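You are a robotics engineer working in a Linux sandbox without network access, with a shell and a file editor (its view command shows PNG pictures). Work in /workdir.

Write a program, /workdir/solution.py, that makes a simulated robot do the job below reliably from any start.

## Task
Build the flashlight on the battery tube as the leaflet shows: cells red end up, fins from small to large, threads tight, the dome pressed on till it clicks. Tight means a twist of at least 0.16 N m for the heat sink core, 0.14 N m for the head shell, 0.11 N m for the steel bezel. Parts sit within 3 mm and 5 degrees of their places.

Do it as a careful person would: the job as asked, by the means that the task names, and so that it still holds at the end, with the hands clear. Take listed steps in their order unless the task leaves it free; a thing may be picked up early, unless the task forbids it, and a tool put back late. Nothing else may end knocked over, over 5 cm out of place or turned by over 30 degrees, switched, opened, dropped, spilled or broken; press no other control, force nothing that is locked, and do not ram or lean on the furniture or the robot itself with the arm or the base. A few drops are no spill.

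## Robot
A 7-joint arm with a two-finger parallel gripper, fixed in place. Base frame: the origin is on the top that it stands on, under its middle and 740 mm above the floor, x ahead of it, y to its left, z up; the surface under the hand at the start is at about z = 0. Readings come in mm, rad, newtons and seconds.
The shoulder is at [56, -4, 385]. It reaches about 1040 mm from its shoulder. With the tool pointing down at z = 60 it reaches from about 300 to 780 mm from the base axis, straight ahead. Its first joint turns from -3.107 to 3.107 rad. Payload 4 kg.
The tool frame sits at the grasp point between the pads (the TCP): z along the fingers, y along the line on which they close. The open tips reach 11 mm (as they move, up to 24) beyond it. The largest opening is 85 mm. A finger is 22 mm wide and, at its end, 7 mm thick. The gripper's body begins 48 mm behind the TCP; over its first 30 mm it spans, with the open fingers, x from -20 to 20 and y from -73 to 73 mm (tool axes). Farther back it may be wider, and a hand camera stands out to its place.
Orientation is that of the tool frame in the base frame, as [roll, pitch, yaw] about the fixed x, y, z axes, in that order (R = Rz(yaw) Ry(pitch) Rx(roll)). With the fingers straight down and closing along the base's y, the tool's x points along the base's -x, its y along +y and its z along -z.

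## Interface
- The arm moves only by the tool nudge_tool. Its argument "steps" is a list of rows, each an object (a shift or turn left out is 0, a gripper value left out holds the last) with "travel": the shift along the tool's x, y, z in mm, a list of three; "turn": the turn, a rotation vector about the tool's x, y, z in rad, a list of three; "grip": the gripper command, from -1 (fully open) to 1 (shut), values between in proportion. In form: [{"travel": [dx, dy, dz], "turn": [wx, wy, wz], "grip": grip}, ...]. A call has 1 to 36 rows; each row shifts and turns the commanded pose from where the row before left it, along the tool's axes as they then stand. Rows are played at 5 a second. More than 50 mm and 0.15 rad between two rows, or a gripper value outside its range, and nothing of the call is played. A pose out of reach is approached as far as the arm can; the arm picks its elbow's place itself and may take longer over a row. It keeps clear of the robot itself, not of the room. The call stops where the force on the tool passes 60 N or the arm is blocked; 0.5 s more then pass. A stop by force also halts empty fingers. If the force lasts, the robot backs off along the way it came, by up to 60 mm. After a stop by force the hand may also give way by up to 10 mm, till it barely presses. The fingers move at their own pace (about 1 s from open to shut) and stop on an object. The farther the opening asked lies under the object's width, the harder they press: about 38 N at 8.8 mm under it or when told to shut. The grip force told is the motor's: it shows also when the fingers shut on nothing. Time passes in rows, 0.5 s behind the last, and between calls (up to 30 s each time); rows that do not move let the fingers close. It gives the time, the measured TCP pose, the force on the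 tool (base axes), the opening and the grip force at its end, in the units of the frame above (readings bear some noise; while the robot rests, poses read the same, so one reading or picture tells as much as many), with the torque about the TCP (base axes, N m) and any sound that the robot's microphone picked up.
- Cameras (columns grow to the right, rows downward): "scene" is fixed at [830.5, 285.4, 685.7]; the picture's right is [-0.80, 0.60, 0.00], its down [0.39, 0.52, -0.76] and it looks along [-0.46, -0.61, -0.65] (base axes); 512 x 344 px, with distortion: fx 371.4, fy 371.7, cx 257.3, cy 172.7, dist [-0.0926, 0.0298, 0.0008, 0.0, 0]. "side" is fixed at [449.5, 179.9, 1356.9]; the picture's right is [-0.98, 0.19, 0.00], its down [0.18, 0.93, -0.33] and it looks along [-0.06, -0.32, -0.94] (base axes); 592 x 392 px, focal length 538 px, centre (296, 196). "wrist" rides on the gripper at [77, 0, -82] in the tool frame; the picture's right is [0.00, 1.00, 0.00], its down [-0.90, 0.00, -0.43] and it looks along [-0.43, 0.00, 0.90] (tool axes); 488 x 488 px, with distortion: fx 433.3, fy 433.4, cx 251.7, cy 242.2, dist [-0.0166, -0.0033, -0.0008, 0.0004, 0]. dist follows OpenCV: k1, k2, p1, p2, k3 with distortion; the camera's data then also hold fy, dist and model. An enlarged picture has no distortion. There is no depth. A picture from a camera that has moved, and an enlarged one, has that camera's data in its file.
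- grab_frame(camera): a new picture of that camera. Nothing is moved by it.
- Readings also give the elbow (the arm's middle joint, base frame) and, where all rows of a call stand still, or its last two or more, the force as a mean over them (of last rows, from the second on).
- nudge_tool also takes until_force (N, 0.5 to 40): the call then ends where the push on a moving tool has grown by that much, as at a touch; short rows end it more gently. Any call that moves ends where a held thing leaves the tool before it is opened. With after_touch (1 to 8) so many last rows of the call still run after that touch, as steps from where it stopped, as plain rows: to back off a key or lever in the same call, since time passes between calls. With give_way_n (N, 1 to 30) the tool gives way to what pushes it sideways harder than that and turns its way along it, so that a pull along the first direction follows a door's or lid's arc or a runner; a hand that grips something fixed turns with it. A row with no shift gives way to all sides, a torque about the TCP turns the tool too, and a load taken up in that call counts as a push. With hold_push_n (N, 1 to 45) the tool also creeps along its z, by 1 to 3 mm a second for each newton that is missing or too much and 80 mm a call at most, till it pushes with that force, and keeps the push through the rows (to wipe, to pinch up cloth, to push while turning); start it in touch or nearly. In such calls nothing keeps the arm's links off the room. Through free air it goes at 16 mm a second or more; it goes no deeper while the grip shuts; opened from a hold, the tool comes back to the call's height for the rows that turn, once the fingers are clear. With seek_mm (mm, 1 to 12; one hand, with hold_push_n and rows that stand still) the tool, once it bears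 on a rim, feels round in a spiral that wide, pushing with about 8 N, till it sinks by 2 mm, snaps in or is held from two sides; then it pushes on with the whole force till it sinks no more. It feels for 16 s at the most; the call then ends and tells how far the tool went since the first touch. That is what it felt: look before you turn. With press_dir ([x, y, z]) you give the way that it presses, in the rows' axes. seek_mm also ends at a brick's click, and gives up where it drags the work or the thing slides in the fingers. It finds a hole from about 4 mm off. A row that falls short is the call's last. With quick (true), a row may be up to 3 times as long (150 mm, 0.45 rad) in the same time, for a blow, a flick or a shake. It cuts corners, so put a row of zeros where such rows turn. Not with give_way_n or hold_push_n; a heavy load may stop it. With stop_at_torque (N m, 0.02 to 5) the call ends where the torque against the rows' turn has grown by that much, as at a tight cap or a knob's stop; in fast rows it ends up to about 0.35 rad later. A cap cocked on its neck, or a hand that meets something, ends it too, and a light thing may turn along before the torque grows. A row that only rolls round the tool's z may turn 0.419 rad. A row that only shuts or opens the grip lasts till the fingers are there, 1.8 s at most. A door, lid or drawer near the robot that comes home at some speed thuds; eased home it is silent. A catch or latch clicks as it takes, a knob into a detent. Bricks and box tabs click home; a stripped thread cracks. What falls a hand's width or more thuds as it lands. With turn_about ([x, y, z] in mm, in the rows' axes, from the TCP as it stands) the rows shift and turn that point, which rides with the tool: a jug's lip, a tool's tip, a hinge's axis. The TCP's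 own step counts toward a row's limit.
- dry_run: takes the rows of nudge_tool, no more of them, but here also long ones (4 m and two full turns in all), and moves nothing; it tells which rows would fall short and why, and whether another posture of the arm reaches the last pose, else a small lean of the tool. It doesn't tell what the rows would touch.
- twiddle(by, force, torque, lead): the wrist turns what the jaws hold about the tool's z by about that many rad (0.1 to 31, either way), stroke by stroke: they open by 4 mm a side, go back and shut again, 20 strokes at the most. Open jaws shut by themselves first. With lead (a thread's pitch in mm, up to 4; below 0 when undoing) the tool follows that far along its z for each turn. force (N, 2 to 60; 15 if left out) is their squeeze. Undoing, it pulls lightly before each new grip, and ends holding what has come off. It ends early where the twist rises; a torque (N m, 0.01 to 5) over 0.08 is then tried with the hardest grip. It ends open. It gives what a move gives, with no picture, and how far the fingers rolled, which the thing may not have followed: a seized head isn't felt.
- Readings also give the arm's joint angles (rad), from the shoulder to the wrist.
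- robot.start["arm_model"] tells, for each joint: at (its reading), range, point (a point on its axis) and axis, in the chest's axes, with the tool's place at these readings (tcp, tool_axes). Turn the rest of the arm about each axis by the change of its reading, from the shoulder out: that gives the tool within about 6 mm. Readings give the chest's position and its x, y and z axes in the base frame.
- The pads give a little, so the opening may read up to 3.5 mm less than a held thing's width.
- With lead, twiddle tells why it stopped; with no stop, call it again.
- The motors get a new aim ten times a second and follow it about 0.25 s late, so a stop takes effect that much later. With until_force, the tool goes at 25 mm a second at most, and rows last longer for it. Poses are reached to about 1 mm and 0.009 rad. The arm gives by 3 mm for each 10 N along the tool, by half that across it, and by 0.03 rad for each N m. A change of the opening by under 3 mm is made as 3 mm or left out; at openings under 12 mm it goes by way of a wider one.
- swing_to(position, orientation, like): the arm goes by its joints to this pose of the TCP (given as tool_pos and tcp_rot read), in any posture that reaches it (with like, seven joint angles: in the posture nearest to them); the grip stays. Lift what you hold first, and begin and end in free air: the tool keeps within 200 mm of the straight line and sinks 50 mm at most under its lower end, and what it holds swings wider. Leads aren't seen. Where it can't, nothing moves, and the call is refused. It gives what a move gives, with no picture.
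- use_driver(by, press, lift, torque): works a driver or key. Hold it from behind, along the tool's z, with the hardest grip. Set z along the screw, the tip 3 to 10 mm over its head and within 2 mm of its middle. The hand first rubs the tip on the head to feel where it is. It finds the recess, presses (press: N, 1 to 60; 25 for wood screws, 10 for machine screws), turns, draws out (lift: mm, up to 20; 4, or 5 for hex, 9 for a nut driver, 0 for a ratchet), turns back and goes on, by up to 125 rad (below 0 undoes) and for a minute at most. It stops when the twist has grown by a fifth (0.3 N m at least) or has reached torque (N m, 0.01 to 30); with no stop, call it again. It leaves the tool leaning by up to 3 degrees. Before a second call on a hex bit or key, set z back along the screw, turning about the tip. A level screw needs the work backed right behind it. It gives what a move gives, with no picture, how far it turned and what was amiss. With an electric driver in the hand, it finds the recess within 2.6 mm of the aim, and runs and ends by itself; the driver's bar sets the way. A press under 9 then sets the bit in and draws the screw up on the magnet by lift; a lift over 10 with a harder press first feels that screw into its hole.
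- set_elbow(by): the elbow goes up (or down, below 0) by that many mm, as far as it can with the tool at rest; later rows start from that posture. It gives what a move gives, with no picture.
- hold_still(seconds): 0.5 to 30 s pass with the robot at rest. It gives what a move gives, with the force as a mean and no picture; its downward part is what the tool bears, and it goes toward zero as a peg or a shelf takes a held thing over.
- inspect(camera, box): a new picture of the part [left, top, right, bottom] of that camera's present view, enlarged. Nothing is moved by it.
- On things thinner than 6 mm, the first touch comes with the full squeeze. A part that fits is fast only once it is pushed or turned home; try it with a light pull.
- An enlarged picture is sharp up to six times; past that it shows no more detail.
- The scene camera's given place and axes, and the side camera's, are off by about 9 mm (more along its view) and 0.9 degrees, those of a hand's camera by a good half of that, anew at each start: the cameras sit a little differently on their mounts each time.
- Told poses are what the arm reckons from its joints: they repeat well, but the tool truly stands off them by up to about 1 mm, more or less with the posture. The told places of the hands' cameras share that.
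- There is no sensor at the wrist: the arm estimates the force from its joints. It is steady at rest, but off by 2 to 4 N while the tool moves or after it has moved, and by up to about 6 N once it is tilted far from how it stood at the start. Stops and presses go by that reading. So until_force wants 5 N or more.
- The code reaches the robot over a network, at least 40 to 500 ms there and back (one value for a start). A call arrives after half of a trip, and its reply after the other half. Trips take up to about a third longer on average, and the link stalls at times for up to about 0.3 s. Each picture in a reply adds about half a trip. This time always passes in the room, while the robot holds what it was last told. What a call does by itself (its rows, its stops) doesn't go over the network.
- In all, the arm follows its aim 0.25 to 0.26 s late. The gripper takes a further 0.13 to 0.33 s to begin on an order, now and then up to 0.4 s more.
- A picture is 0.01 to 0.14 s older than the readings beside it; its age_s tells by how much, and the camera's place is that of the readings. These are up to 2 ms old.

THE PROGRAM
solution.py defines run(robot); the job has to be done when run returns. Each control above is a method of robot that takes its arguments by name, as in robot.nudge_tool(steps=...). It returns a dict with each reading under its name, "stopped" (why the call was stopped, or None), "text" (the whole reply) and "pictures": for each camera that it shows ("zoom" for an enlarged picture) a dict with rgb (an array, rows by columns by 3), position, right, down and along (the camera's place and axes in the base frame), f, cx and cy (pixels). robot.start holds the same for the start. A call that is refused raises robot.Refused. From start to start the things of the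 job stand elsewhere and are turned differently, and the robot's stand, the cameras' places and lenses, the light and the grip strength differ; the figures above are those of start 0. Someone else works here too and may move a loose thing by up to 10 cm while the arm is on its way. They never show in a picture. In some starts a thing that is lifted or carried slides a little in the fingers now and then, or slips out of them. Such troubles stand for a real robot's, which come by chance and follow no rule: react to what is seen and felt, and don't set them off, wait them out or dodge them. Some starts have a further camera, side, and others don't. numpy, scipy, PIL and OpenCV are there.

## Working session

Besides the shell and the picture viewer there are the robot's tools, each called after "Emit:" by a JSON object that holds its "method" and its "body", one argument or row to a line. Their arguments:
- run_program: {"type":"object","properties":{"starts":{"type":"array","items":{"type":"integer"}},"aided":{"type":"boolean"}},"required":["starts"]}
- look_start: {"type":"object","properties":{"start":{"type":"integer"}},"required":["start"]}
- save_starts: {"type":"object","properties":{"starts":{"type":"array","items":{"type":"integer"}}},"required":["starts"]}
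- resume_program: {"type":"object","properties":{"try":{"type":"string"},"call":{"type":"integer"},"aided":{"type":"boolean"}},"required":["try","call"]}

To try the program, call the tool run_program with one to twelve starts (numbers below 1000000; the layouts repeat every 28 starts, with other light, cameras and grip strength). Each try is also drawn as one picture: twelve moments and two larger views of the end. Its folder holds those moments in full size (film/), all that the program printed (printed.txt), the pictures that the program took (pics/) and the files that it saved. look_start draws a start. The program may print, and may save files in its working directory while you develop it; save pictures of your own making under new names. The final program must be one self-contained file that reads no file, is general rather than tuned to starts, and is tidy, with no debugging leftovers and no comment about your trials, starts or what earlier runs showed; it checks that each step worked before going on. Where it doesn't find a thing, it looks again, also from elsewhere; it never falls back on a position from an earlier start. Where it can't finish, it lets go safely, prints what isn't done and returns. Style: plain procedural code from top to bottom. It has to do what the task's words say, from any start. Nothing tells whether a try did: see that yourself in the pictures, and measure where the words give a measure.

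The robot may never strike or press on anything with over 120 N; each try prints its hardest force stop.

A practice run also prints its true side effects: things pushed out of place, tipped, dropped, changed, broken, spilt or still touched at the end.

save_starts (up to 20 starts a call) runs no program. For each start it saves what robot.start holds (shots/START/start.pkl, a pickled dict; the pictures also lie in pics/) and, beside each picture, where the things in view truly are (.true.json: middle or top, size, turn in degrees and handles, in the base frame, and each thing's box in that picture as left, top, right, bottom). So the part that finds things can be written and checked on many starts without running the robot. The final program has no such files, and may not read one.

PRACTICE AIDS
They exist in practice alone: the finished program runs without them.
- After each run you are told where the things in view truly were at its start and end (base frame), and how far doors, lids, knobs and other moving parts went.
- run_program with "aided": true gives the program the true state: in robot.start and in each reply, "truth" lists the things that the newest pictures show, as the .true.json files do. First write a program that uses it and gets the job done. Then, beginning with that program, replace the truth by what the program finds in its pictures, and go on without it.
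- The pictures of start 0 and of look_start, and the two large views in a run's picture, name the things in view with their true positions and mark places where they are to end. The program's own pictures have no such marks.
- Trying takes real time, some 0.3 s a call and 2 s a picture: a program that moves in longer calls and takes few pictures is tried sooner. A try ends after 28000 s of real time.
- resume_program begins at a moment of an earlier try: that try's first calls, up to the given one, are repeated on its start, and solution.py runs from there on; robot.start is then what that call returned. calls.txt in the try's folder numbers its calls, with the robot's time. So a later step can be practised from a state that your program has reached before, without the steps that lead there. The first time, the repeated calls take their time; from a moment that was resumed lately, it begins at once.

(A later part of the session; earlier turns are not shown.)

View /workdir/dev/a.png

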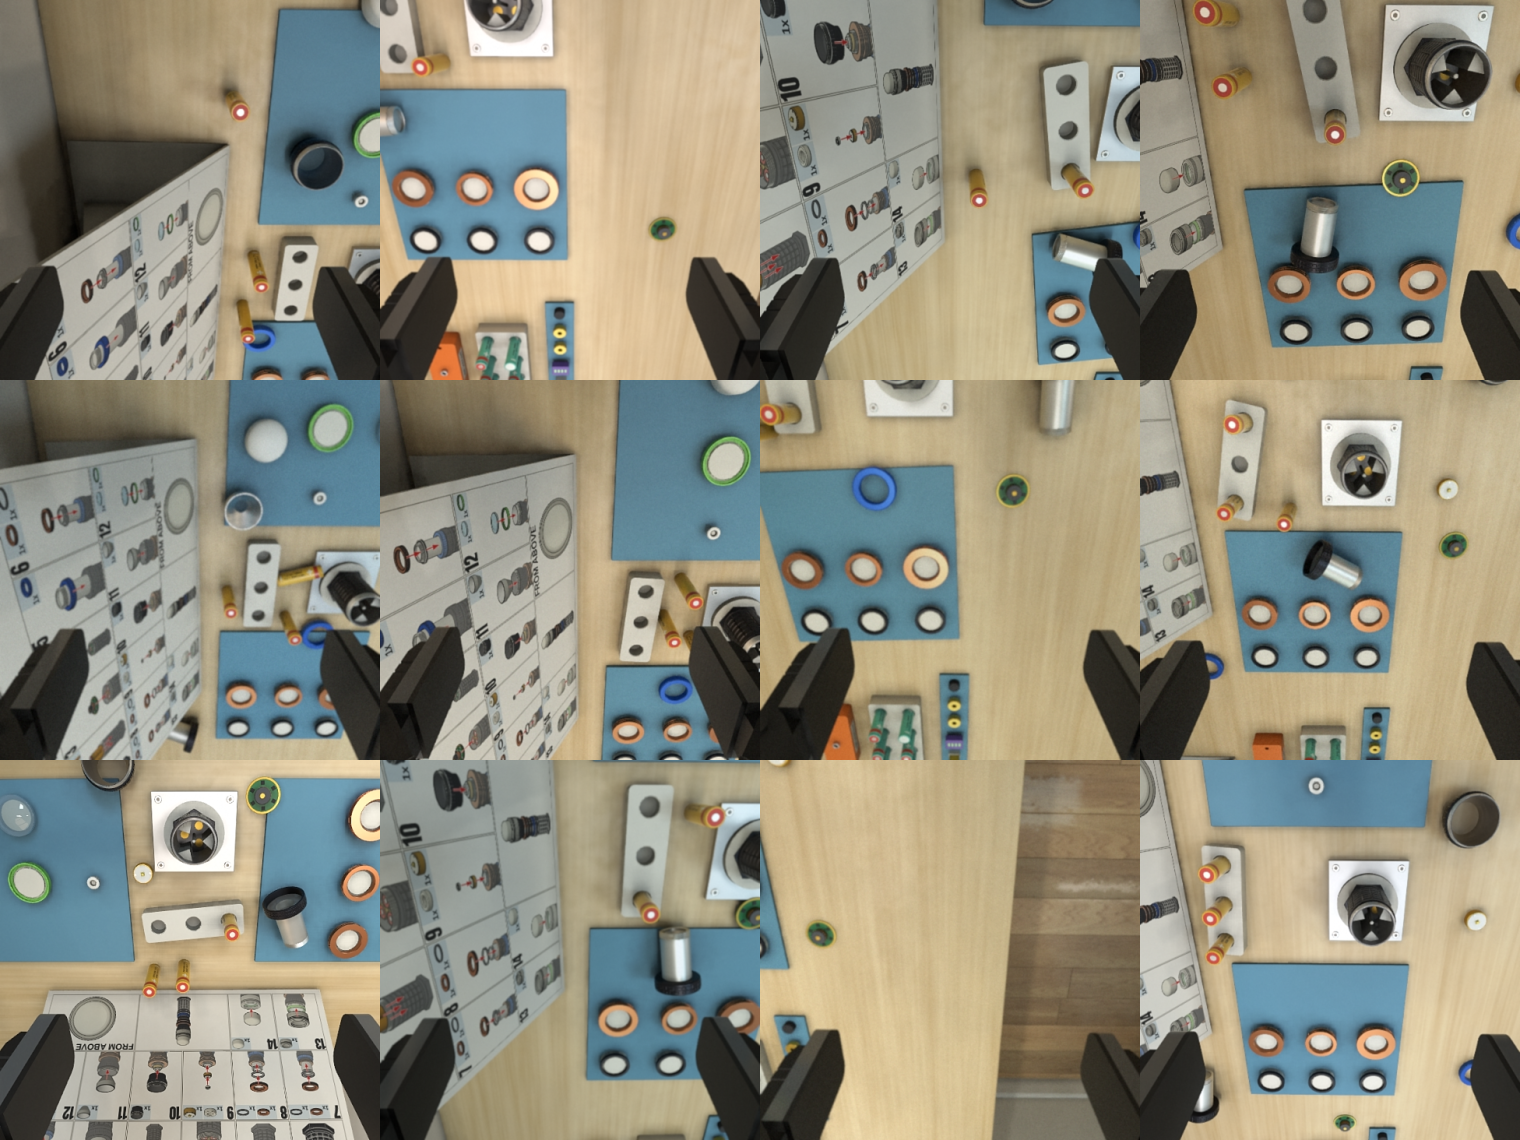

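```bash
cd /workdir && ls -la . dev && cat dev/lib1.py
```

```text
.:
total 40
drwxr-xr-x  7 agent agent 4096 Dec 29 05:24 .
drwxr-xr-x 22 root  root  4096 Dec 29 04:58 ..
drwxr-xr-x  2 agent agent 4096 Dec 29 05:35 dev
drwxr-xr-x  2 agent agent 4096 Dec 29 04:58 pics
drwxr-xr-x 13 agent agent 4096 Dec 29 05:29 runs
drwxr-xr-x 30 agent agent 4096 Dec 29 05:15 shots
-rw-r--r--  1 agent agent 6450 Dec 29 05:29 solution.py
drwxr-xr-x  3 agent agent 4096 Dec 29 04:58 start0

dev:
total 21824
drwxr-xr-x 2 agent agent    4096 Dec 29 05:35 .
drwxr-xr-x 7 agent agent    4096 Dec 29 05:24 ..
-rw-r--r-- 1 agent agent 2594783 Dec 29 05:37 a.png
-rw-r--r-- 1 agent agent 2628541 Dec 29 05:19 b.png
-rw-r--r-- 1 agent agent    2148 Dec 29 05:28 ba.py
-rw-r--r-- 1 agent agent     611 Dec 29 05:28 ba2.py
-rw-r--r-- 1 agent agent    2720 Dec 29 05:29 ba3.py
-rw-r--r-- 1 agent agent 1523650 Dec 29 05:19 c.png
-rw-r--r-- 1 agent agent     980 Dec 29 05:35 centres.pkl
-rw-r--r-- 1 agent agent     668 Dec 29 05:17 grid.py
-rw-r--r-- 1 agent agent    1835 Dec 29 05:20 lib0.py
-rw-r--r-- 1 agent agent    4855 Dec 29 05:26 lib1.py
-rw-r--r-- 1 agent agent 3318741 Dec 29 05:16 m0.png
-rw-r--r-- 1 agent agent 3408903 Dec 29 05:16 m12.png
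-rw-r--r-- 1 agent agent 3337515 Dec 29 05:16 m18.png
-rw-r--r-- 1 agent agent 2129763 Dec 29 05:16 m24.png
-rw-r--r-- 1 agent agent 3327467 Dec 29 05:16 m6.png
-rw-r--r-- 1 agent agent     627 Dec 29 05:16 mont.py
-rw-r--r-- 1 agent agent     963 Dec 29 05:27 mosaic.py
-rw-r--r-- 1 agent agent    1145 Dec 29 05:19 ortho.py
-rw-r--r-- 1 agent agent     766 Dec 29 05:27 pgrid.py
-rw-r--r-- 1 agent agent    2307 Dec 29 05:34 prof.py
-rw-r--r-- 1 agent agent    1345 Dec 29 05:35 prof2.py
import numpy as np, cv2, pickle
from scipy.spatial.transform import Rotation as Rot
SH=np.array([60,0,384.7]);U,F,H=420.8,314.3,309.5
LIM=np.array([[-3.054,3.054],[-2.199,2.199],[-3.054,3.054],[0.035,2.53],[-3.054,3.054],[-2.042,2.042],[-3.054,3.054]])
def save(n,p):
    pickle.dump(p,open(n+'.pkl','wb'))
def Rz(a): return Rot.from_euler('z',a).as_matrix()
def Ry(a): return Rot.from_euler('y',a).as_matrix()
def Rx(a): return Rot.from_euler('x',a).as_matrix()
DOWN=np.diag([-1.,1,-1])
def eul(R): return [float(v) for v in Rot.from_matrix(R).as_euler('xyz')]
def wrap(a): return (a+np.pi)%(2*np.pi)-np.pi
def ik(P,R,margin=0.06):
    W=P-H*R[:,2]-SH; d=np.linalg.norm(W)
    c=(d*d-U*U-F*F)/(2*U*F)
    if c>0.975: return None
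    q4=np.arccos(max(c,-1)); q1=np.arctan2(W[1],W[0]); q2=np.arctan2(np.hypot(*W[:2]),W[2])-np.arctan2(F*np.sin(q4),U+F*np.cos(q4))
    M=(Rz(q1)@Ry(q2+q4)).T@R@np.diag([-1,-1,1.])
    q6=np.arccos(np.clip(M[2,2],-1,1)); q5=-np.arctan2(M[1,2],M[0,2]); q7=-np.arctan2(M[2,1],-M[2,0])
    if abs(q5)>np.pi/2: q5,q6,q7=wrap(q5+np.pi),-q6,wrap(q7+np.pi)
    q=np.array([q1,q2,0,q4,q5,q6,q7])
    if np.all(q>LIM[:,0]+margin) and np.all(q<LIM[:,1]-margin): return q
def proj(p,X):
    d=np.asarray(X,float)-p['position']
    z=d@p['along']
    return np.stack([p['f']*(d@p['right'])/z+p['cx'],p['f']*(d@p['down'])/z+p['cy']],-1)
CAM=np.array([77,0,-82.])
def viewpose(X,az,el,dist,roll=0):
    al=np.array([np.cos(az)*np.cos(el),np.sin(az)*np.cos(el),-np.sin(el)])
    R=Rot.from_rotvec(al*roll).as_matrix()@Rz(az)@Ry(-(np.pi/2-np.arcsin(0.4303)-el))@DOWN
    return np.array(X)-dist*al-R@CAM,R
def go(robot,P,R):
    q=ik(P,R)
    if q is None: return None
    try: return robot.swing_to(position=[float(v) for v in P],orientation=eul(R),like=[float(v) for v in q])
    except robot.Refused as e:
        print('refused',P.round(),q.round(2),e)
def zoom(robot,P,R,X,size,n):
    c=P+R@CAM; d=R.T@(np.array(X)-c); z=d@[-0.4303,0,0.9027]
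    u=np.array([251.7+433*d[1]/z,242.2+433*(d@[-0.9027,0,-0.4303])/z]); h=min(243,max(41,size/2*433/z))
    u=np.clip(u,h,488-h)
    r=robot.inspect(camera='wrist',box=[int(u[0]-h),int(u[1]-h),int(u[0]+h),int(u[1]+h)]); p=r['pictures']['zoom']; p['X']=X; save(n,p)
def pose(r): return np.array(r['tool_pos']),Rot.from_euler('xyz',r['tcp_rot']).as_matrix()
def rows_to(P0,R0,P1,R1,step=40,turn=0.12):
    w=Rot.from_matrix(R0.T@R1).as_rotvec()
    n=int(max(1,np.ceil(np.linalg.norm(P1-P0)/step),np.ceil(np.linalg.norm(w)/turn)))
    rows=[];R=R0
    for i in range(n):
        rows.append({'travel':[float(v) for v in R.T@(P1-P0)/n],'turn':[float(v) for v in w/n]})
        R=R@Rot.from_rotvec(w/n).as_matrix()
    return rows
def short(r): return ' '.join(f'{k}={r.get(k)}' for k in ('time','tool_pos','tcp_rot','force','ft_torque','gripper_width','grip_force','stopped'))
def rays(p,uv):
    K=np.array([[p['f'],0,p['cx']],[0,p.get('fy',p['f']),p['cy']],[0,0,1]])
    x=cv2.undistortPoints(np.asarray(uv,float).reshape(-1,1,2),K,np.asarray(p.get('dist',np.zeros(5)),float))[:,0]
    return p['along']+x[:,:1]*p['right']+x[:,1:]*p['down']
def onplane(p,uv,z):
    d=rays(p,uv); return p['position']+d*((z-p['position'][2])/d[:,2])[:,None]
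def projd(p,X):
    d=X-p['position']; z=np.maximum(d@p['along'],1); x=(d@p['right'])/z; y=(d@p['down'])/z
    k=p.get('dist',np.zeros(5)); r2=np.minimum(x*x+y*y,1.2); g=1+k[0]*r2+k[1]*r2*r2
    return np.stack([p['f']*(x*g+2*k[2]*x*y+k[3]*(r2+2*x*x))+p['cx'],p.get('fy',p['f'])*(y*g+k[2]*(r2+2*y*y)+2*k[3]*x*y)+p['cy']],-1)
def kit_frame(p):
    g=np.stack(np.meshgrid(np.arange(-1100,1100,5.),np.arange(-1100,1100,5.),[6.]),-1)[:,:,0]
    uv=projd(p,g).astype(np.float32); im=cv2.remap(p['rgb'],uv[...,0],uv[...,1],cv2.INTER_LINEAR).astype(float)+1
    m=(im[...,2]>1.3*im[...,0])&(im[...,1]>1.2*im[...,0])&(im[...,2]>60)&(im[...,2]<1.5*im[...,1])&(np.hypot(g[...,0],g[...,1])<1100)
    m=cv2.morphologyEx(m.astype(np.uint8),cv2.MORPH_CLOSE,np.ones((5,5)))
    cs=[cv2.minAreaRect(c) for c in cv2.findContours(m,cv2.RETR_EXTERNAL,cv2.CHAIN_APPROX_SIMPLE)[0]]
    cs=sorted(cs,key=lambda c:-min(c[1]))[:2]
    a,b=[np.array(c[0])*5-1100 for c in cs]
    u=(b-a)/np.linalg.norm(b-a); v=np.array([-u[1],u[0]]); c=(a+b)/2
    if v@c>0: u,v=-u,-v
    return c,u,v,[np.round(np.array(c[1])*5) for c in cs],np.linalg.norm(b-a)
def views_of(X,dist,q0,els=(1.5707,1.4,1.25,1.1,0.95),clear=190):
    for el in els:
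        L=[]
        for az in np.arange(0,6.28,0.2618):
            for roll in ((0,) if el>1.56 else np.arange(0,6.28,0.5236)):
                P,R=viewpose(X,az,el,dist,roll); q=ik(P,R,0.12)
                if q is not None and np.hypot(P[0]-60,P[1])>clear and np.hypot(*((P+R@CAM)[:2]-[60,0]))>clear:
                    L.append((np.abs(q-q0).sum()+abs(q[6])*0.5,P,R,q))
        L.sort(key=lambda t:t[0])
        for t in L[:2]: yield t[1:]
```

```bash
cd /workdir && cat dev/ba.py dev/ba2.py dev/ba3.py dev/prof.py dev/grid.py dev/pgrid.py; cat solution.py | head -150
```

```text
import sys,glob; sys.path.insert(0,'/workdir/dev')
from lib1 import *
from scipy.optimize import least_squares
np.set_printoptions(precision=3,suppress=True,linewidth=160)
def axes(p):
    M=np.stack([p['right'],p['down'],p['along']],1); u,_,v=np.linalg.svd(M); return u@v
def corr(p,c):
    M=axes(p); q=dict(p); q['position']=p['position']+M@c[:3]; M=M@Rot.from_rotvec(c[3:6]).as_matrix()
    q['right'],q['down'],q['along']=M.T; return q
def sift_cal(V,verbose=True):
    sift=cv2.SIFT_create(contrastThreshold=0.02,enable_precise_upscale=True); K=[]
    for p in V:
        k,d=sift.detectAndCompute(cv2.cvtColor(p['rgb'],cv2.COLOR_RGB2GRAY),None)
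        uv=np.array([x.pt for x in k]); r=rays(p,uv)@axes(p); K.append((r/np.linalg.norm(r,axis=1)[:,None],d))
    A=[];Ms=np.array([axes(p) for p in V]); Ps=np.array([p['position'] for p in V])
    bf=cv2.BFMatcher()
    for i in range(len(V)):
        for j in range(i):
            if np.linalg.norm(Ps[i]-Ps[j])<40: continue
            for a,b in bf.knnMatch(K[i][1],K[j][1],k=2):
                if a.distance<0.7*b.distance: A.append((i,j,*K[i][0][a.queryIdx],*K[j][0][a.trainIdx]))
    A=np.array(A); I,J=A[:,0].astype(int),A[:,1].astype(int)
    def res(c,full=False):
        Rc=Rot.from_rotvec(c[3:]).as_matrix(); P=Ps+Ms@c[:3]; M=Ms@Rc
        a=np.einsum('nij,nj->ni',M[I],A[:,2:5]); b=np.einsum('nij,nj->ni',M[J],A[:,5:8]); n=np.cross(a,b); s=np.linalg.norm(n,axis=1)+1e-9
        d=P[J]-P[I]; e=(d*n).sum(1)/s; t=(np.cross(d,b)*n).sum(1)/s**2; X=P[I]+a*t[:,None]
        return (e,X,s) if full else e
    e,X,s=res(np.zeros(6),True); ok=(abs(e)<20)&(X[:,2]>-20)&(X[:,2]<300)&(s>0.15); A=A[ok];I=I[ok];J=J[ok]
    c=np.zeros(6)
    for sc in (3,1,0.4): c=least_squares(res,c,loss='cauchy',f_scale=sc,x_scale=[1,1,1,.003,.003,.003]).x
    e,X,s=res(c,True)
    if verbose: print(len(e),np.median(abs(e)),c[:3],np.degrees(c[3:]))
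    return c
if __name__=='__main__':
    for d in sys.argv[1:]:
        S=pickle.load(open(d+'/survey.pkl','rb')); C=[pickle.load(open(f,'rb')) for f in sorted(glob.glob(d+'/cal?.pkl'))]
        sift_cal(S['views']); sift_cal(C); sift_cal(C+S['views'])
import sys,glob; sys.path.insert(0,'/workdir/dev')
from ba import *
from pgrid import grid
def top(p,c,z,half=64,res=0.25):
    a,b=np.meshgrid(np.arange(-half,half,res),np.arange(half,-half,-res)); G=np.stack([c[0]+a,c[1]+b,a*0+z],-1)
    uv=projd(p,G).astype(np.float32); return cv2.remap(p['rgb'],uv[...,0],uv[...,1],cv2.INTER_CUBIC)
if __name__=='__main__':
    ims=[]
    for d,T in (('runs/010_start12',(550,278)),('runs/010_start0',(350,-278))):
        C=[pickle.load(open(f,'rb')) for f in sorted(glob.glob(d+'/cal?.pkl'))]
        ims+=[top(C[k],T,6) for k in (1,4,5)]
    grid('dev/a.png',ims,3,512)
import sys,glob; sys.path.insert(0,'/workdir/dev')
from ba2 import *
RES=0.25
def peak(m,c,r):
    x0,y0=int(c[0])-r,int(c[1])-r; s=m[y0:y0+2*r+1,x0:x0+2*r+1]; y,x=np.unravel_index(s.argmax(),s.shape); x+=x0;y+=y0
    dx=(m[y,x+1]-m[y,x-1])/2/(2*m[y,x]-m[y,x+1]-m[y,x-1]); dy=(m[y+1,x]-m[y-1,x])/2/(2*m[y,x]-m[y+1,x]-m[y-1,x])
    return np.array([x+dx,y+dy]),m[y,x]
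def features(p,T,yaw):
    im=top(p,T,6,80).astype(np.float32); g=im.mean(-1)
    r=np.hypot(*np.mgrid[-22:23,-22:23])*RES
    t=np.interp(r,[0,1.6,2.2,3.7,4.2,4.8],[0.1,0.1,1,1,0.55,0.7]).astype(np.float32)
    m=np.pad(cv2.matchTemplate(g,t,cv2.TM_CCOEFF_NORMED),22)
    S=np.array([[42,38],[-42,38],[-42,-38],[42,-38]])@Rz(yaw)[:2,:2].T; px=np.stack([S[:,0]+80,80-S[:,1]],1)/RES
    tot=sum(np.roll(np.maximum(cv2.dilate(m,np.ones((9,9))),0.3),(-int(y-320),-int(x-320)),(0,1)) for x,y in px)
    y,x=np.unravel_index(tot[260:380,260:380].argmax(),(120,120)); sh=np.array([x-60,y-60])
    out={}
    W=lambda q:np.array([T[0]-80+q[0]*RES,T[1]+80-q[1]*RES,6])
    for k in range(4):
        q,v=peak(m,px[k]+sh,10)
        if v>0.6: out[k]=projd(p,W(q))
    ye=((im[...,0]-im[...,2])>90)&(im[...,1]>0.6*im[...,0])
    n,l,st,ce=cv2.connectedComponentsWithStats(ye.astype(np.uint8))
    for i in range(1,n):
        d=(ce[i]-320-sh)*RES*[1,-1]
        if np.hypot(*d)<18 and 65<st[i,4]*RES**2<90 and abs(st[i,2]-st[i,3])<2:
            a=np.arctan2(d[1],d[0])-yaw-np.pi; out[4+int(np.round(a/2.094))%3]=projd(p,W(ce[i]))
    return out
def calib(C,T,yaw,verbose=True,W=100):
    Fs=[features(p,T,yaw) for p in C]
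    def pts(x):
        a,b,zs,pr,zp=x[9:14]
        L=np.array([[a,b,zs],[-a,b,zs],[-a,-b,zs],[a,-b,zs]]+[[-pr*np.cos(k*2.0944),-pr*np.sin(k*2.0944),zp] for k in range(3)])
        return L@Rz(x[8]).T+[x[6],x[7],0]
    def res(x):
        X=pts(x); return np.concatenate([(projd(corr(p,x),X[list(f)])-np.array(list(f.values()))).ravel() for p,f in zip(C,Fs) if f]+[W*(x[9:11]-[42,38])])
    x=np.r_[np.zeros(6),T,yaw,42,38,6,11,12]
    s=least_squares(res,x,loss='soft_l1',f_scale=0.5,x_scale='jac'); x=s.x
    if verbose:
        print([list(f) for f in Fs]); print(x[:3],np.degrees(x[3:6]),x[6:],'rms px',s.fun.std())
        print(np.sqrt(np.diag(np.linalg.inv(s.jac.T@s.jac)))*s.fun.std())
    return x
if __name__=='__main__':
    for d,T,yaw in (('runs/010_start12',(550,273),np.pi),('runs/010_start0',(350,-273),0)):
        C=[pickle.load(open(f,'rb')) for f in sorted(glob.glob(d+'/cal?.pkl'))]
        S=pickle.load(open(d+'/survey.pkl','rb'))['views']; S=[p for p in S if np.abs(projd(p,np.array([*T,0.]))-244).max()<190 and np.hypot(*(p['position'][:2]-T))<200]
        np.save(d+'/x.npy',calib(C,T,yaw)); calib(C+S,T,yaw,W=0)
import sys,glob; sys.path.insert(0,'/workdir/dev')
from ba2 import *
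from scipy.optimize import minimize
D='runs/011_start12/'
HE=np.array([2.81,1.33,-11.7,*np.radians([-0.055,-0.019,-0.073])])
def load(n): return [corr(pickle.load(open(f,'rb')),HE) for f in sorted(glob.glob(D+n+'_?.pkl'))]
def grads(p,s=1.0):
    im=cv2.GaussianBlur(np.sqrt(p['rgb'].astype(np.float32)+4),(0,0),s)
    return cv2.Sobel(im,-1,1,0)/8,cv2.Sobel(im,-1,0,1)/8
def energy(p,G,c,rs,hs,cap=0.4):
    a=np.linspace(0,2*np.pi,60,endpoint=False); r,h=np.meshgrid(rs,hs); r=r.reshape(-1,1);h=h.reshape(-1,1)
    X=np.stack([c[0]+r*np.cos(a),c[1]+r*np.sin(a),h+0*a],-1); T=np.stack([-np.sin(a),np.cos(a),0*a],-1)
    u=projd(p,X); t=projd(p,X+T*0.1)-u; t/=np.linalg.norm(t,axis=-1,keepdims=True); u=u.astype(np.float32)
    E=[]
    for k in range(0,len(u),30000):
        uu=u[k:k+30000];tt=t[k:k+30000]
        gx,gy=[cv2.remap(g,uu[...,0],uu[...,1],cv2.INTER_LINEAR) for g in G]
        n=np.linalg.norm(gx*tt[...,1:]-gy*tt[...,:1],axis=-1); al=np.linalg.norm(gx*tt[...,:1]+gy*tt[...,1:],axis=-1)
        E.append(np.tanh(np.maximum(n-3*al,0)/cap).mean(1))
    return np.concatenate(E).reshape(len(hs),len(rs))
PARTS=dict(tube=(550,272.7,40,100),refl=(612,67,26,36),pill=(421,168,15,16),finL=(335,251,31,25),finS=(335,333,26,25),finM=(335,415,28,25),spacer=(251,333,24,22),board=(155,346,22,16),dimmer=(137,435,28,12),
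 cell=(588,348,11,68),bezel=(664,257,33,45),lens=(765,251,26,27),gasket=(765,333,28,22),cring=(681,333,10,22),shell=(732,436,32,50),dome=(838,342,27,42))
if __name__=='__main__':
    out={}; ims=[]
    for n,(x,y,R,Hh) in PARTS.items():
        V=load(n); p=V[-1]; G=grads(p,2); hs=np.array([Hh*0.8]); rs=np.arange(2,R,0.3)
        best=max(((np.sort(energy(p,G,(x+a,y+b),rs,hs).ravel())[-6:].sum(),x+a,y+b) for a in np.arange(-8,8.1,0.7) for b in np.arange(-8,8.1,0.7)))
        Gs=[grads(p,1.5) for p in V]; rs=np.arange(2,R,0.4); hs=np.arange(max(0,Hh-22),Hh,0.5)
        f=lambda c:-np.sort(np.mean([energy(p,G,c,rs,hs) for p,G in zip(V,Gs)],0).ravel())[-10:].sum()
        c=minimize(f,best[1:],method='Nelder-Mead',options=dict(initial_simplex=np.array(best[1:])+[[0,0],[1,0],[0,1]],xatol=0.05,fatol=0.01)).x
        out[n]=c; print(n,c,len(V),flush=True)
    pickle.dump(out,open('dev/centres.pkl','wb'))
import sys,cv2,numpy as np,glob
# grid.py out cols size [flip] files...
out,cols,size=sys.argv[1],int(sys.argv[2]),int(sys.argv[3]); fs=sys.argv[4:]
flip=fs[0]=='flip'
if flip: fs=fs[1:]
I=[]
for f in fs:
    im=cv2.imread(f)
    if flip: im=im[::-1,::-1].copy()
    s=size/max(im.shape[:2]); im=cv2.resize(im,None,fx=s,fy=s,interpolation=cv2.INTER_AREA if s<1 else cv2.INTER_CUBIC)
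    c=np.zeros((size,size,3),np.uint8); c[:im.shape[0],:im.shape[1]]=im[:size,:size]
    cv2.putText(c,f.split('/')[-1][:-4],(4,16),0,0.5,(0,255,255),1); I.append(c)
while len(I)%cols: I.append(I[0]*0)
cv2.imwrite(out,np.vstack([np.hstack(I[i:i+cols]) for i in range(0,len(I),cols)]))
import sys,cv2,numpy as np,pickle
def grid(out,ims,cols,size,labels=None):
    I=[]
    for k,im in enumerate(ims):
        s=size/max(im.shape[:2]); im=cv2.resize(im,None,fx=s,fy=s,interpolation=cv2.INTER_AREA if s<1 else cv2.INTER_CUBIC)
        c=np.zeros((size,size,3),np.uint8); c[:min(size,im.shape[0]),:min(size,im.shape[1])]=im[:size,:size]
        if labels: cv2.putText(c,str(labels[k]),(4,16),0,0.5,(255,255,0),1)
        I.append(c)
    while len(I)%cols: I.append(I[0]*0)
    cv2.imwrite(out,np.vstack([np.hstack(I[i:i+cols]) for i in range(0,len(I),cols)])[:,:,::-1])
if __name__=='__main__':
    fs=sys.argv[4:]
    grid(sys.argv[1],[pickle.load(open(f,'rb'))['rgb'] for f in fs],int(sys.argv[2]),int(sys.argv[3]),[f.split('/')[-1][:-4] for f in fs])
import numpy as np, cv2, pickle
from scipy.spatial.transform import Rotation as Rot
SH=np.array([60,0,384.7]);U,F,H=420.8,314.3,309.5
LIM=np.array([[-3.054,3.054],[-2.199,2.199],[-3.054,3.054],[0.035,2.53],[-3.054,3.054],[-2.042,2.042],[-3.054,3.054]])
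def save(n,p):
    pickle.dump(p,open(n+'.pkl','wb'))
def Rz(a): return Rot.from_euler('z',a).as_matrix()
def Ry(a): return Rot.from_euler('y',a).as_matrix()
def Rx(a): return Rot.from_euler('x',a).as_matrix()
DOWN=np.diag([-1.,1,-1])
def eul(R): return [float(v) for v in Rot.from_matrix(R).as_euler('xyz')]
def wrap(a): return (a+np.pi)%(2*np.pi)-np.pi
def ik(P,R,margin=0.06):
    W=P-H*R[:,2]-SH; d=np.linalg.norm(W)
    c=(d*d-U*U-F*F)/(2*U*F)
    if c>0.975: return None
    q4=np.arccos(max(c,-1)); q1=np.arctan2(W[1],W[0]); q2=np.arctan2(np.hypot(*W[:2]),W[2])-np.arctan2(F*np.sin(q4),U+F*np.cos(q4))
    M=(Rz(q1)@Ry(q2+q4)).T@R@np.diag([-1,-1,1.])
    q6=np.arccos(np.clip(M[2,2],-1,1)); q5=-np.arctan2(M[1,2],M[0,2]); q7=-np.arctan2(M[2,1],-M[2,0])
    if abs(q5)>np.pi/2: q5,q6,q7=wrap(q5+np.pi),-q6,wrap(q7+np.pi)
    q=np.array([q1,q2,0,q4,q5,q6,q7])
    if np.all(q>LIM[:,0]+margin) and np.all(q<LIM[:,1]-margin): return q
def proj(p,X):
    d=np.asarray(X,float)-p['position']
    z=d@p['along']
    return np.stack([p['f']*(d@p['right'])/z+p['cx'],p['f']*(d@p['down'])/z+p['cy']],-1)
CAM=np.array([77,0,-82.])
def viewpose(X,az,el,dist,roll=0):
    al=np.array([np.cos(az)*np.cos(el),np.sin(az)*np.cos(el),-np.sin(el)])
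    R=Rot.from_rotvec(al*roll).as_matrix()@Rz(az)@Ry(-(np.pi/2-np.arcsin(0.4303)-el))@DOWN
    return np.array(X)-dist*al-R@CAM,R
def go(robot,P,R):
    q=ik(P,R)
    if q is None: return None
    try: return robot.swing_to(position=[float(v) for v in P],orientation=eul(R),like=[float(v) for v in q])
    except robot.Refused as e:
        print('refused',P.round(),q.round(2),e)
def zoom(robot,P,R,X,size,n):
    c=P+R@CAM; d=R.T@(np.array(X)-c); z=d@[-0.4303,0,0.9027]
    u=np.array([251.7+433*d[1]/z,242.2+433*(d@[-0.9027,0,-0.4303])/z]); h=min(243,max(41,size/2*433/z))
    u=np.clip(u,h,488-h)
    r=robot.inspect(camera='wrist',box=[int(u[0]-h),int(u[1]-h),int(u[0]+h),int(u[1]+h)]); p=r['pictures']['zoom']; p['X']=X; save(n,p)
def pose(r): return np.array(r['tool_pos']),Rot.from_euler('xyz',r['tcp_rot']).as_matrix()
def rows_to(P0,R0,P1,R1,step=40,turn=0.12):
    w=Rot.from_matrix(R0.T@R1).as_rotvec()
    n=int(max(1,np.ceil(np.linalg.norm(P1-P0)/step),np.ceil(np.linalg.norm(w)/turn)))
    rows=[];R=R0
    for i in range(n):
        rows.append({'travel':[float(v) for v in R.T@(P1-P0)/n],'turn':[float(v) for v in w/n]})
        R=R@Rot.from_rotvec(w/n).as_matrix()
    return rows
def short(r): return ' '.join(f'{k}={r.get(k)}' for k in ('time','tool_pos','tcp_rot','force','ft_torque','gripper_width','grip_force','stopped'))
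def rays(p,uv):
    K=np.array([[p['f'],0,p['cx']],[0,p.get('fy',p['f']),p['cy']],[0,0,1]])
    x=cv2.undistortPoints(np.asarray(uv,float).reshape(-1,1,2),K,np.asarray(p.get('dist',np.zeros(5)),float))[:,0]
    return p['along']+x[:,:1]*p['right']+x[:,1:]*p['down']
def onplane(p,uv,z):
    d=rays(p,uv); return p['position']+d*((z-p['position'][2])/d[:,2])[:,None]
def projd(p,X):
    d=X-p['position']; z=np.maximum(d@p['along'],1); x=(d@p['right'])/z; y=(d@p['down'])/z
    k=p.get('dist',np.zeros(5)); r2=np.minimum(x*x+y*y,1.2); g=1+k[0]*r2+k[1]*r2*r2
    return np.stack([p['f']*(x*g+2*k[2]*x*y+k[3]*(r2+2*x*x))+p['cx'],p.get('fy',p['f'])*(y*g+k[2]*(r2+2*y*y)+2*k[3]*x*y)+p['cy']],-1)
def kit_frame(p):
    g=np.stack(np.meshgrid(np.arange(-1100,1100,5.),np.arange(-1100,1100,5.),[6.]),-1)[:,:,0]
    uv=projd(p,g).astype(np.float32); im=cv2.remap(p['rgb'],uv[...,0],uv[...,1],cv2.INTER_LINEAR).astype(float)+1
    m=(im[...,2]>1.3*im[...,0])&(im[...,1]>1.2*im[...,0])&(im[...,2]>60)&(im[...,2]<1.5*im[...,1])&(np.hypot(g[...,0],g[...,1])<1100)
    m=cv2.morphologyEx(m.astype(np.uint8),cv2.MORPH_CLOSE,np.ones((5,5)))
    cs=[cv2.minAreaRect(c) for c in cv2.findContours(m,cv2.RETR_EXTERNAL,cv2.CHAIN_APPROX_SIMPLE)[0]]
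    cs=sorted(cs,key=lambda c:-min(c[1]))[:2]
    a,b=[np.array(c[0])*5-1100 for c in cs]
    u=(b-a)/np.linalg.norm(b-a); v=np.array([-u[1],u[0]]); c=(a+b)/2
    if v@c>0: u,v=-u,-v
    return c,u,v,[np.round(np.array(c[1])*5) for c in cs],np.linalg.norm(b-a)
def views_of(X,dist,q0,els=(1.5707,1.4,1.25,1.1,0.95),clear=190):
    for el in els:
        L=[]
        for az in np.arange(0,6.28,0.2618):
            for roll in ((0,) if el>1.56 else np.arange(0,6.28,0.5236)):
                P,R=viewpose(X,az,el,dist,roll); q=ik(P,R,0.12)
                if q is not None and np.hypot(P[0]-60,P[1])>clear and np.hypot(*((P+R@CAM)[:2]-[60,0]))>clear:
                    L.append((np.abs(q-q0).sum()+abs(q[6])*0.5,P,R,q))
        L.sort(key=lambda t:t[0])
        for t in L[:2]: yield t[1:]
def run(robot):
    r=robot.nudge_tool(steps=[{'travel':[0,0,-30]}]*1)
    L=[('tube',[550,273,50],130),('core',[526,138,25],115),('refl',[612,67,16],80),('pill',[421,168,7],55),('finL',[335,251,15],80),('finS',[335,333,15],80),('finM',[335,415,15],80),
       ('spacer',[251,333,15],70),('board',[155,346,7],70),('dimmer',[137,435,5],80),('cell',[588,348,35],95),('bezel',[668,262,20],90),('lens',[765,251,15],75),('gasket',[765,333,13],80),('cring',[681,333,13],45),
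       ('shell',[737,443,20],90),('dome',[844,348,20],80)]
    for n,X,size in L:
        a0=np.arctan2(X[1],X[0]-60); k=0
        for el,azs in ((0.52,(0,0.4,-0.4,0.8,-0.8,1.2,-1.2,1.6,-1.6)),(0.85,(-0.7,0.7,-1.2,1.2,0.3)),(1.13,(1.3,-1.3,0.7,-0.7,0.3)),(1.5,(3,2,-2,1,-1,0.4))):
            for az in azs:
                P,R=viewpose(X,a0+az,el,270)
                c=P+R@CAM
                if np.hypot(P[0]-60,P[1])<230 or np.hypot(c[0]-60,c[1])<230 or (P-300*R[:,2])[1]>480 and el<1: continue
                if go(robot,P,R):
                    zoom(robot,P,R,X,size,f'{n}_{k}'); k+=1; break
    # the gripper itself
    for k,(yaw,g) in enumerate(((0.9,-1),(0.9,0),(0.9,0.6),(0.9+1.57,0.6))):
        P=np.array([560,0,200.]); c=robot.start['pictures']['scene']
        az=np.arctan2(*(c['position']-P)[1::-1])
        go(robot,np.array([560,0,330.]),Rz(az+(np.pi if k<3 else np.pi/2))@DOWN); robot.nudge_tool(steps=[{'travel':[0,0,26]}]*5+[{'grip':g}])
        u=projd(c,P+[0,0,70]); save(f'grip{k}',robot.inspect(camera='scene',box=[int(u[0]-65),int(max(0,u[1]-65)),int(u[0]+65),int(u[1]+65)])['pictures']['zoom'])
```

View /workdir/start0/pics/000_scene.png

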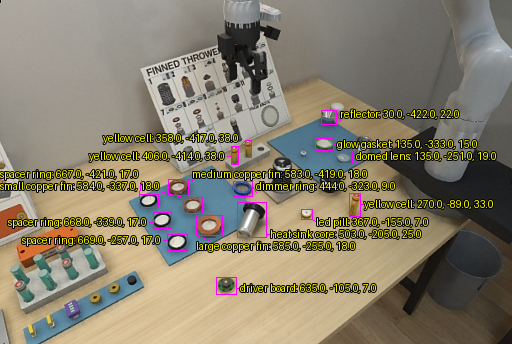

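```bash
cd /workdir && ls runs runs/011_start12 runs/006_start0 runs/010_start12 && python3 dev/pgrid.py dev/a.png 6 320 $(for n in tube core refl pill finL spacer board dimmer cell; do ls runs/011_start12/${n}_[0-3].pkl; done) && python3 dev/pgrid.py dev/b.png 6 320 $(for n in bezel lens gasket cring shell dome; do ls runs/011_start12/${n}_[0-3].pkl; done)
```

```text
runs:
002_start1
004_start0
005_start0
006_start0
007_start0
008_start0
009_start0
009_start12
010_start0
010_start12
011_start12

runs/006_start0:
bezel_0.pkl
bezel_0.png
bezel_w0.pkl
bezel_w0.png
board_0.pkl
board_0.png
board_1.pkl
board_1.png
board_w0.pkl
board_w0.png
board_w1.pkl
board_w1.png
calls.txt
core_0.pkl
core_0.png
core_1.pkl
core_1.png
core_w0.pkl
core_w0.png
core_w1.pkl
core_w1.png
cring_0.pkl
cring_0.png
cring_1.pkl
cring_1.png
cring_w0.pkl
cring_w0.png
cring_w1.pkl
cring_w1.png
dome_0.pkl
dome_0.png
dome_1.pkl
dome_1.png
dome_w0.pkl
dome_w0.png
dome_w1.pkl
dome_w1.png
film
film.png
fin_0.pkl
fin_0.png
fin_1.pkl
fin_1.png
fin_w0.pkl
fin_w0.png
fin_w1.pkl
fin_w1.png
gasket_0.pkl
gasket_0.png
gasket_w0.pkl
gasket_w0.png
lens_0.pkl
lens_0.png
lens_w0.pkl
lens_w0.png
pics
pill_0.pkl
pill_0.png
pill_1.pkl
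pill_1.png
pill_w0.pkl
pill_w0.png
pill_w1.pkl
pill_w1.png
printed.txt
refl_0.pkl
refl_0.png
refl_1.pkl
refl_1.png
refl_w0.pkl
refl_w0.png
refl_w1.pkl
refl_w1.png
shell_0.pkl
shell_0.png
shell_w0.pkl
shell_w0.png
solution.py
spacer_1.pkl
spacer_1.png
spacer_w1.pkl
spacer_w1.png
tube_0.pkl
tube_0.png
tube_1.pkl
tube_1.png
tube_w0.pkl
tube_w0.png
tube_w1.pkl
tube_w1.png

runs/010_start12:
cal0.pkl
cal1.pkl
cal2.pkl
cal3.pkl
cal4.pkl
cal5.pkl
cal6.pkl
cal7.pkl
calls.txt
film
film.png
pics
printed.txt
solution.py
survey.pkl
x.npy

runs/011_start12:
bezel_0.pkl
bezel_1.pkl
bezel_2.pkl
bezel_3.pkl
board_0.pkl
board_1.pkl
board_2.pkl
board_3.pkl
calls.txt
cell_0.pkl
cell_1.pkl
cell_2.pkl
cell_3.pkl
core_0.pkl
core_1.pkl
core_2.pkl
core_3.pkl
cring_0.pkl
cring_1.pkl
cring_2.pkl
cring_3.pkl
dimmer_0.pkl
dimmer_1.pkl
dimmer_2.pkl
dimmer_3.pkl
dome_0.pkl
dome_1.pkl
dome_2.pkl
film
film.png
finL_0.pkl
finL_1.pkl
finL_2.pkl
finL_3.pkl
finM_0.pkl
finM_1.pkl
finM_2.pkl
finM_3.pkl
finS_0.pkl
finS_1.pkl
finS_2.pkl
finS_3.pkl
gasket_0.pkl
gasket_1.pkl
gasket_2.pkl
grip0.pkl
grip1.pkl
grip2.pkl
grip3.pkl
lens_0.pkl
lens_1.pkl
lens_2.pkl
lens_3.pkl
pics
pill_0.pkl
pill_1.pkl
pill_2.pkl
pill_3.pkl
printed.txt
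refl_0.pkl
refl_1.pkl
refl_2.pkl
refl_3.pkl
shell_0.pkl
shell_1.pkl
shell_2.pkl
solution.py
spacer_0.pkl
spacer_1.pkl
spacer_2.pkl
spacer_3.pkl
tube_0.pkl
tube_1.pkl
tube_2.pkl
tube_3.pkl
```

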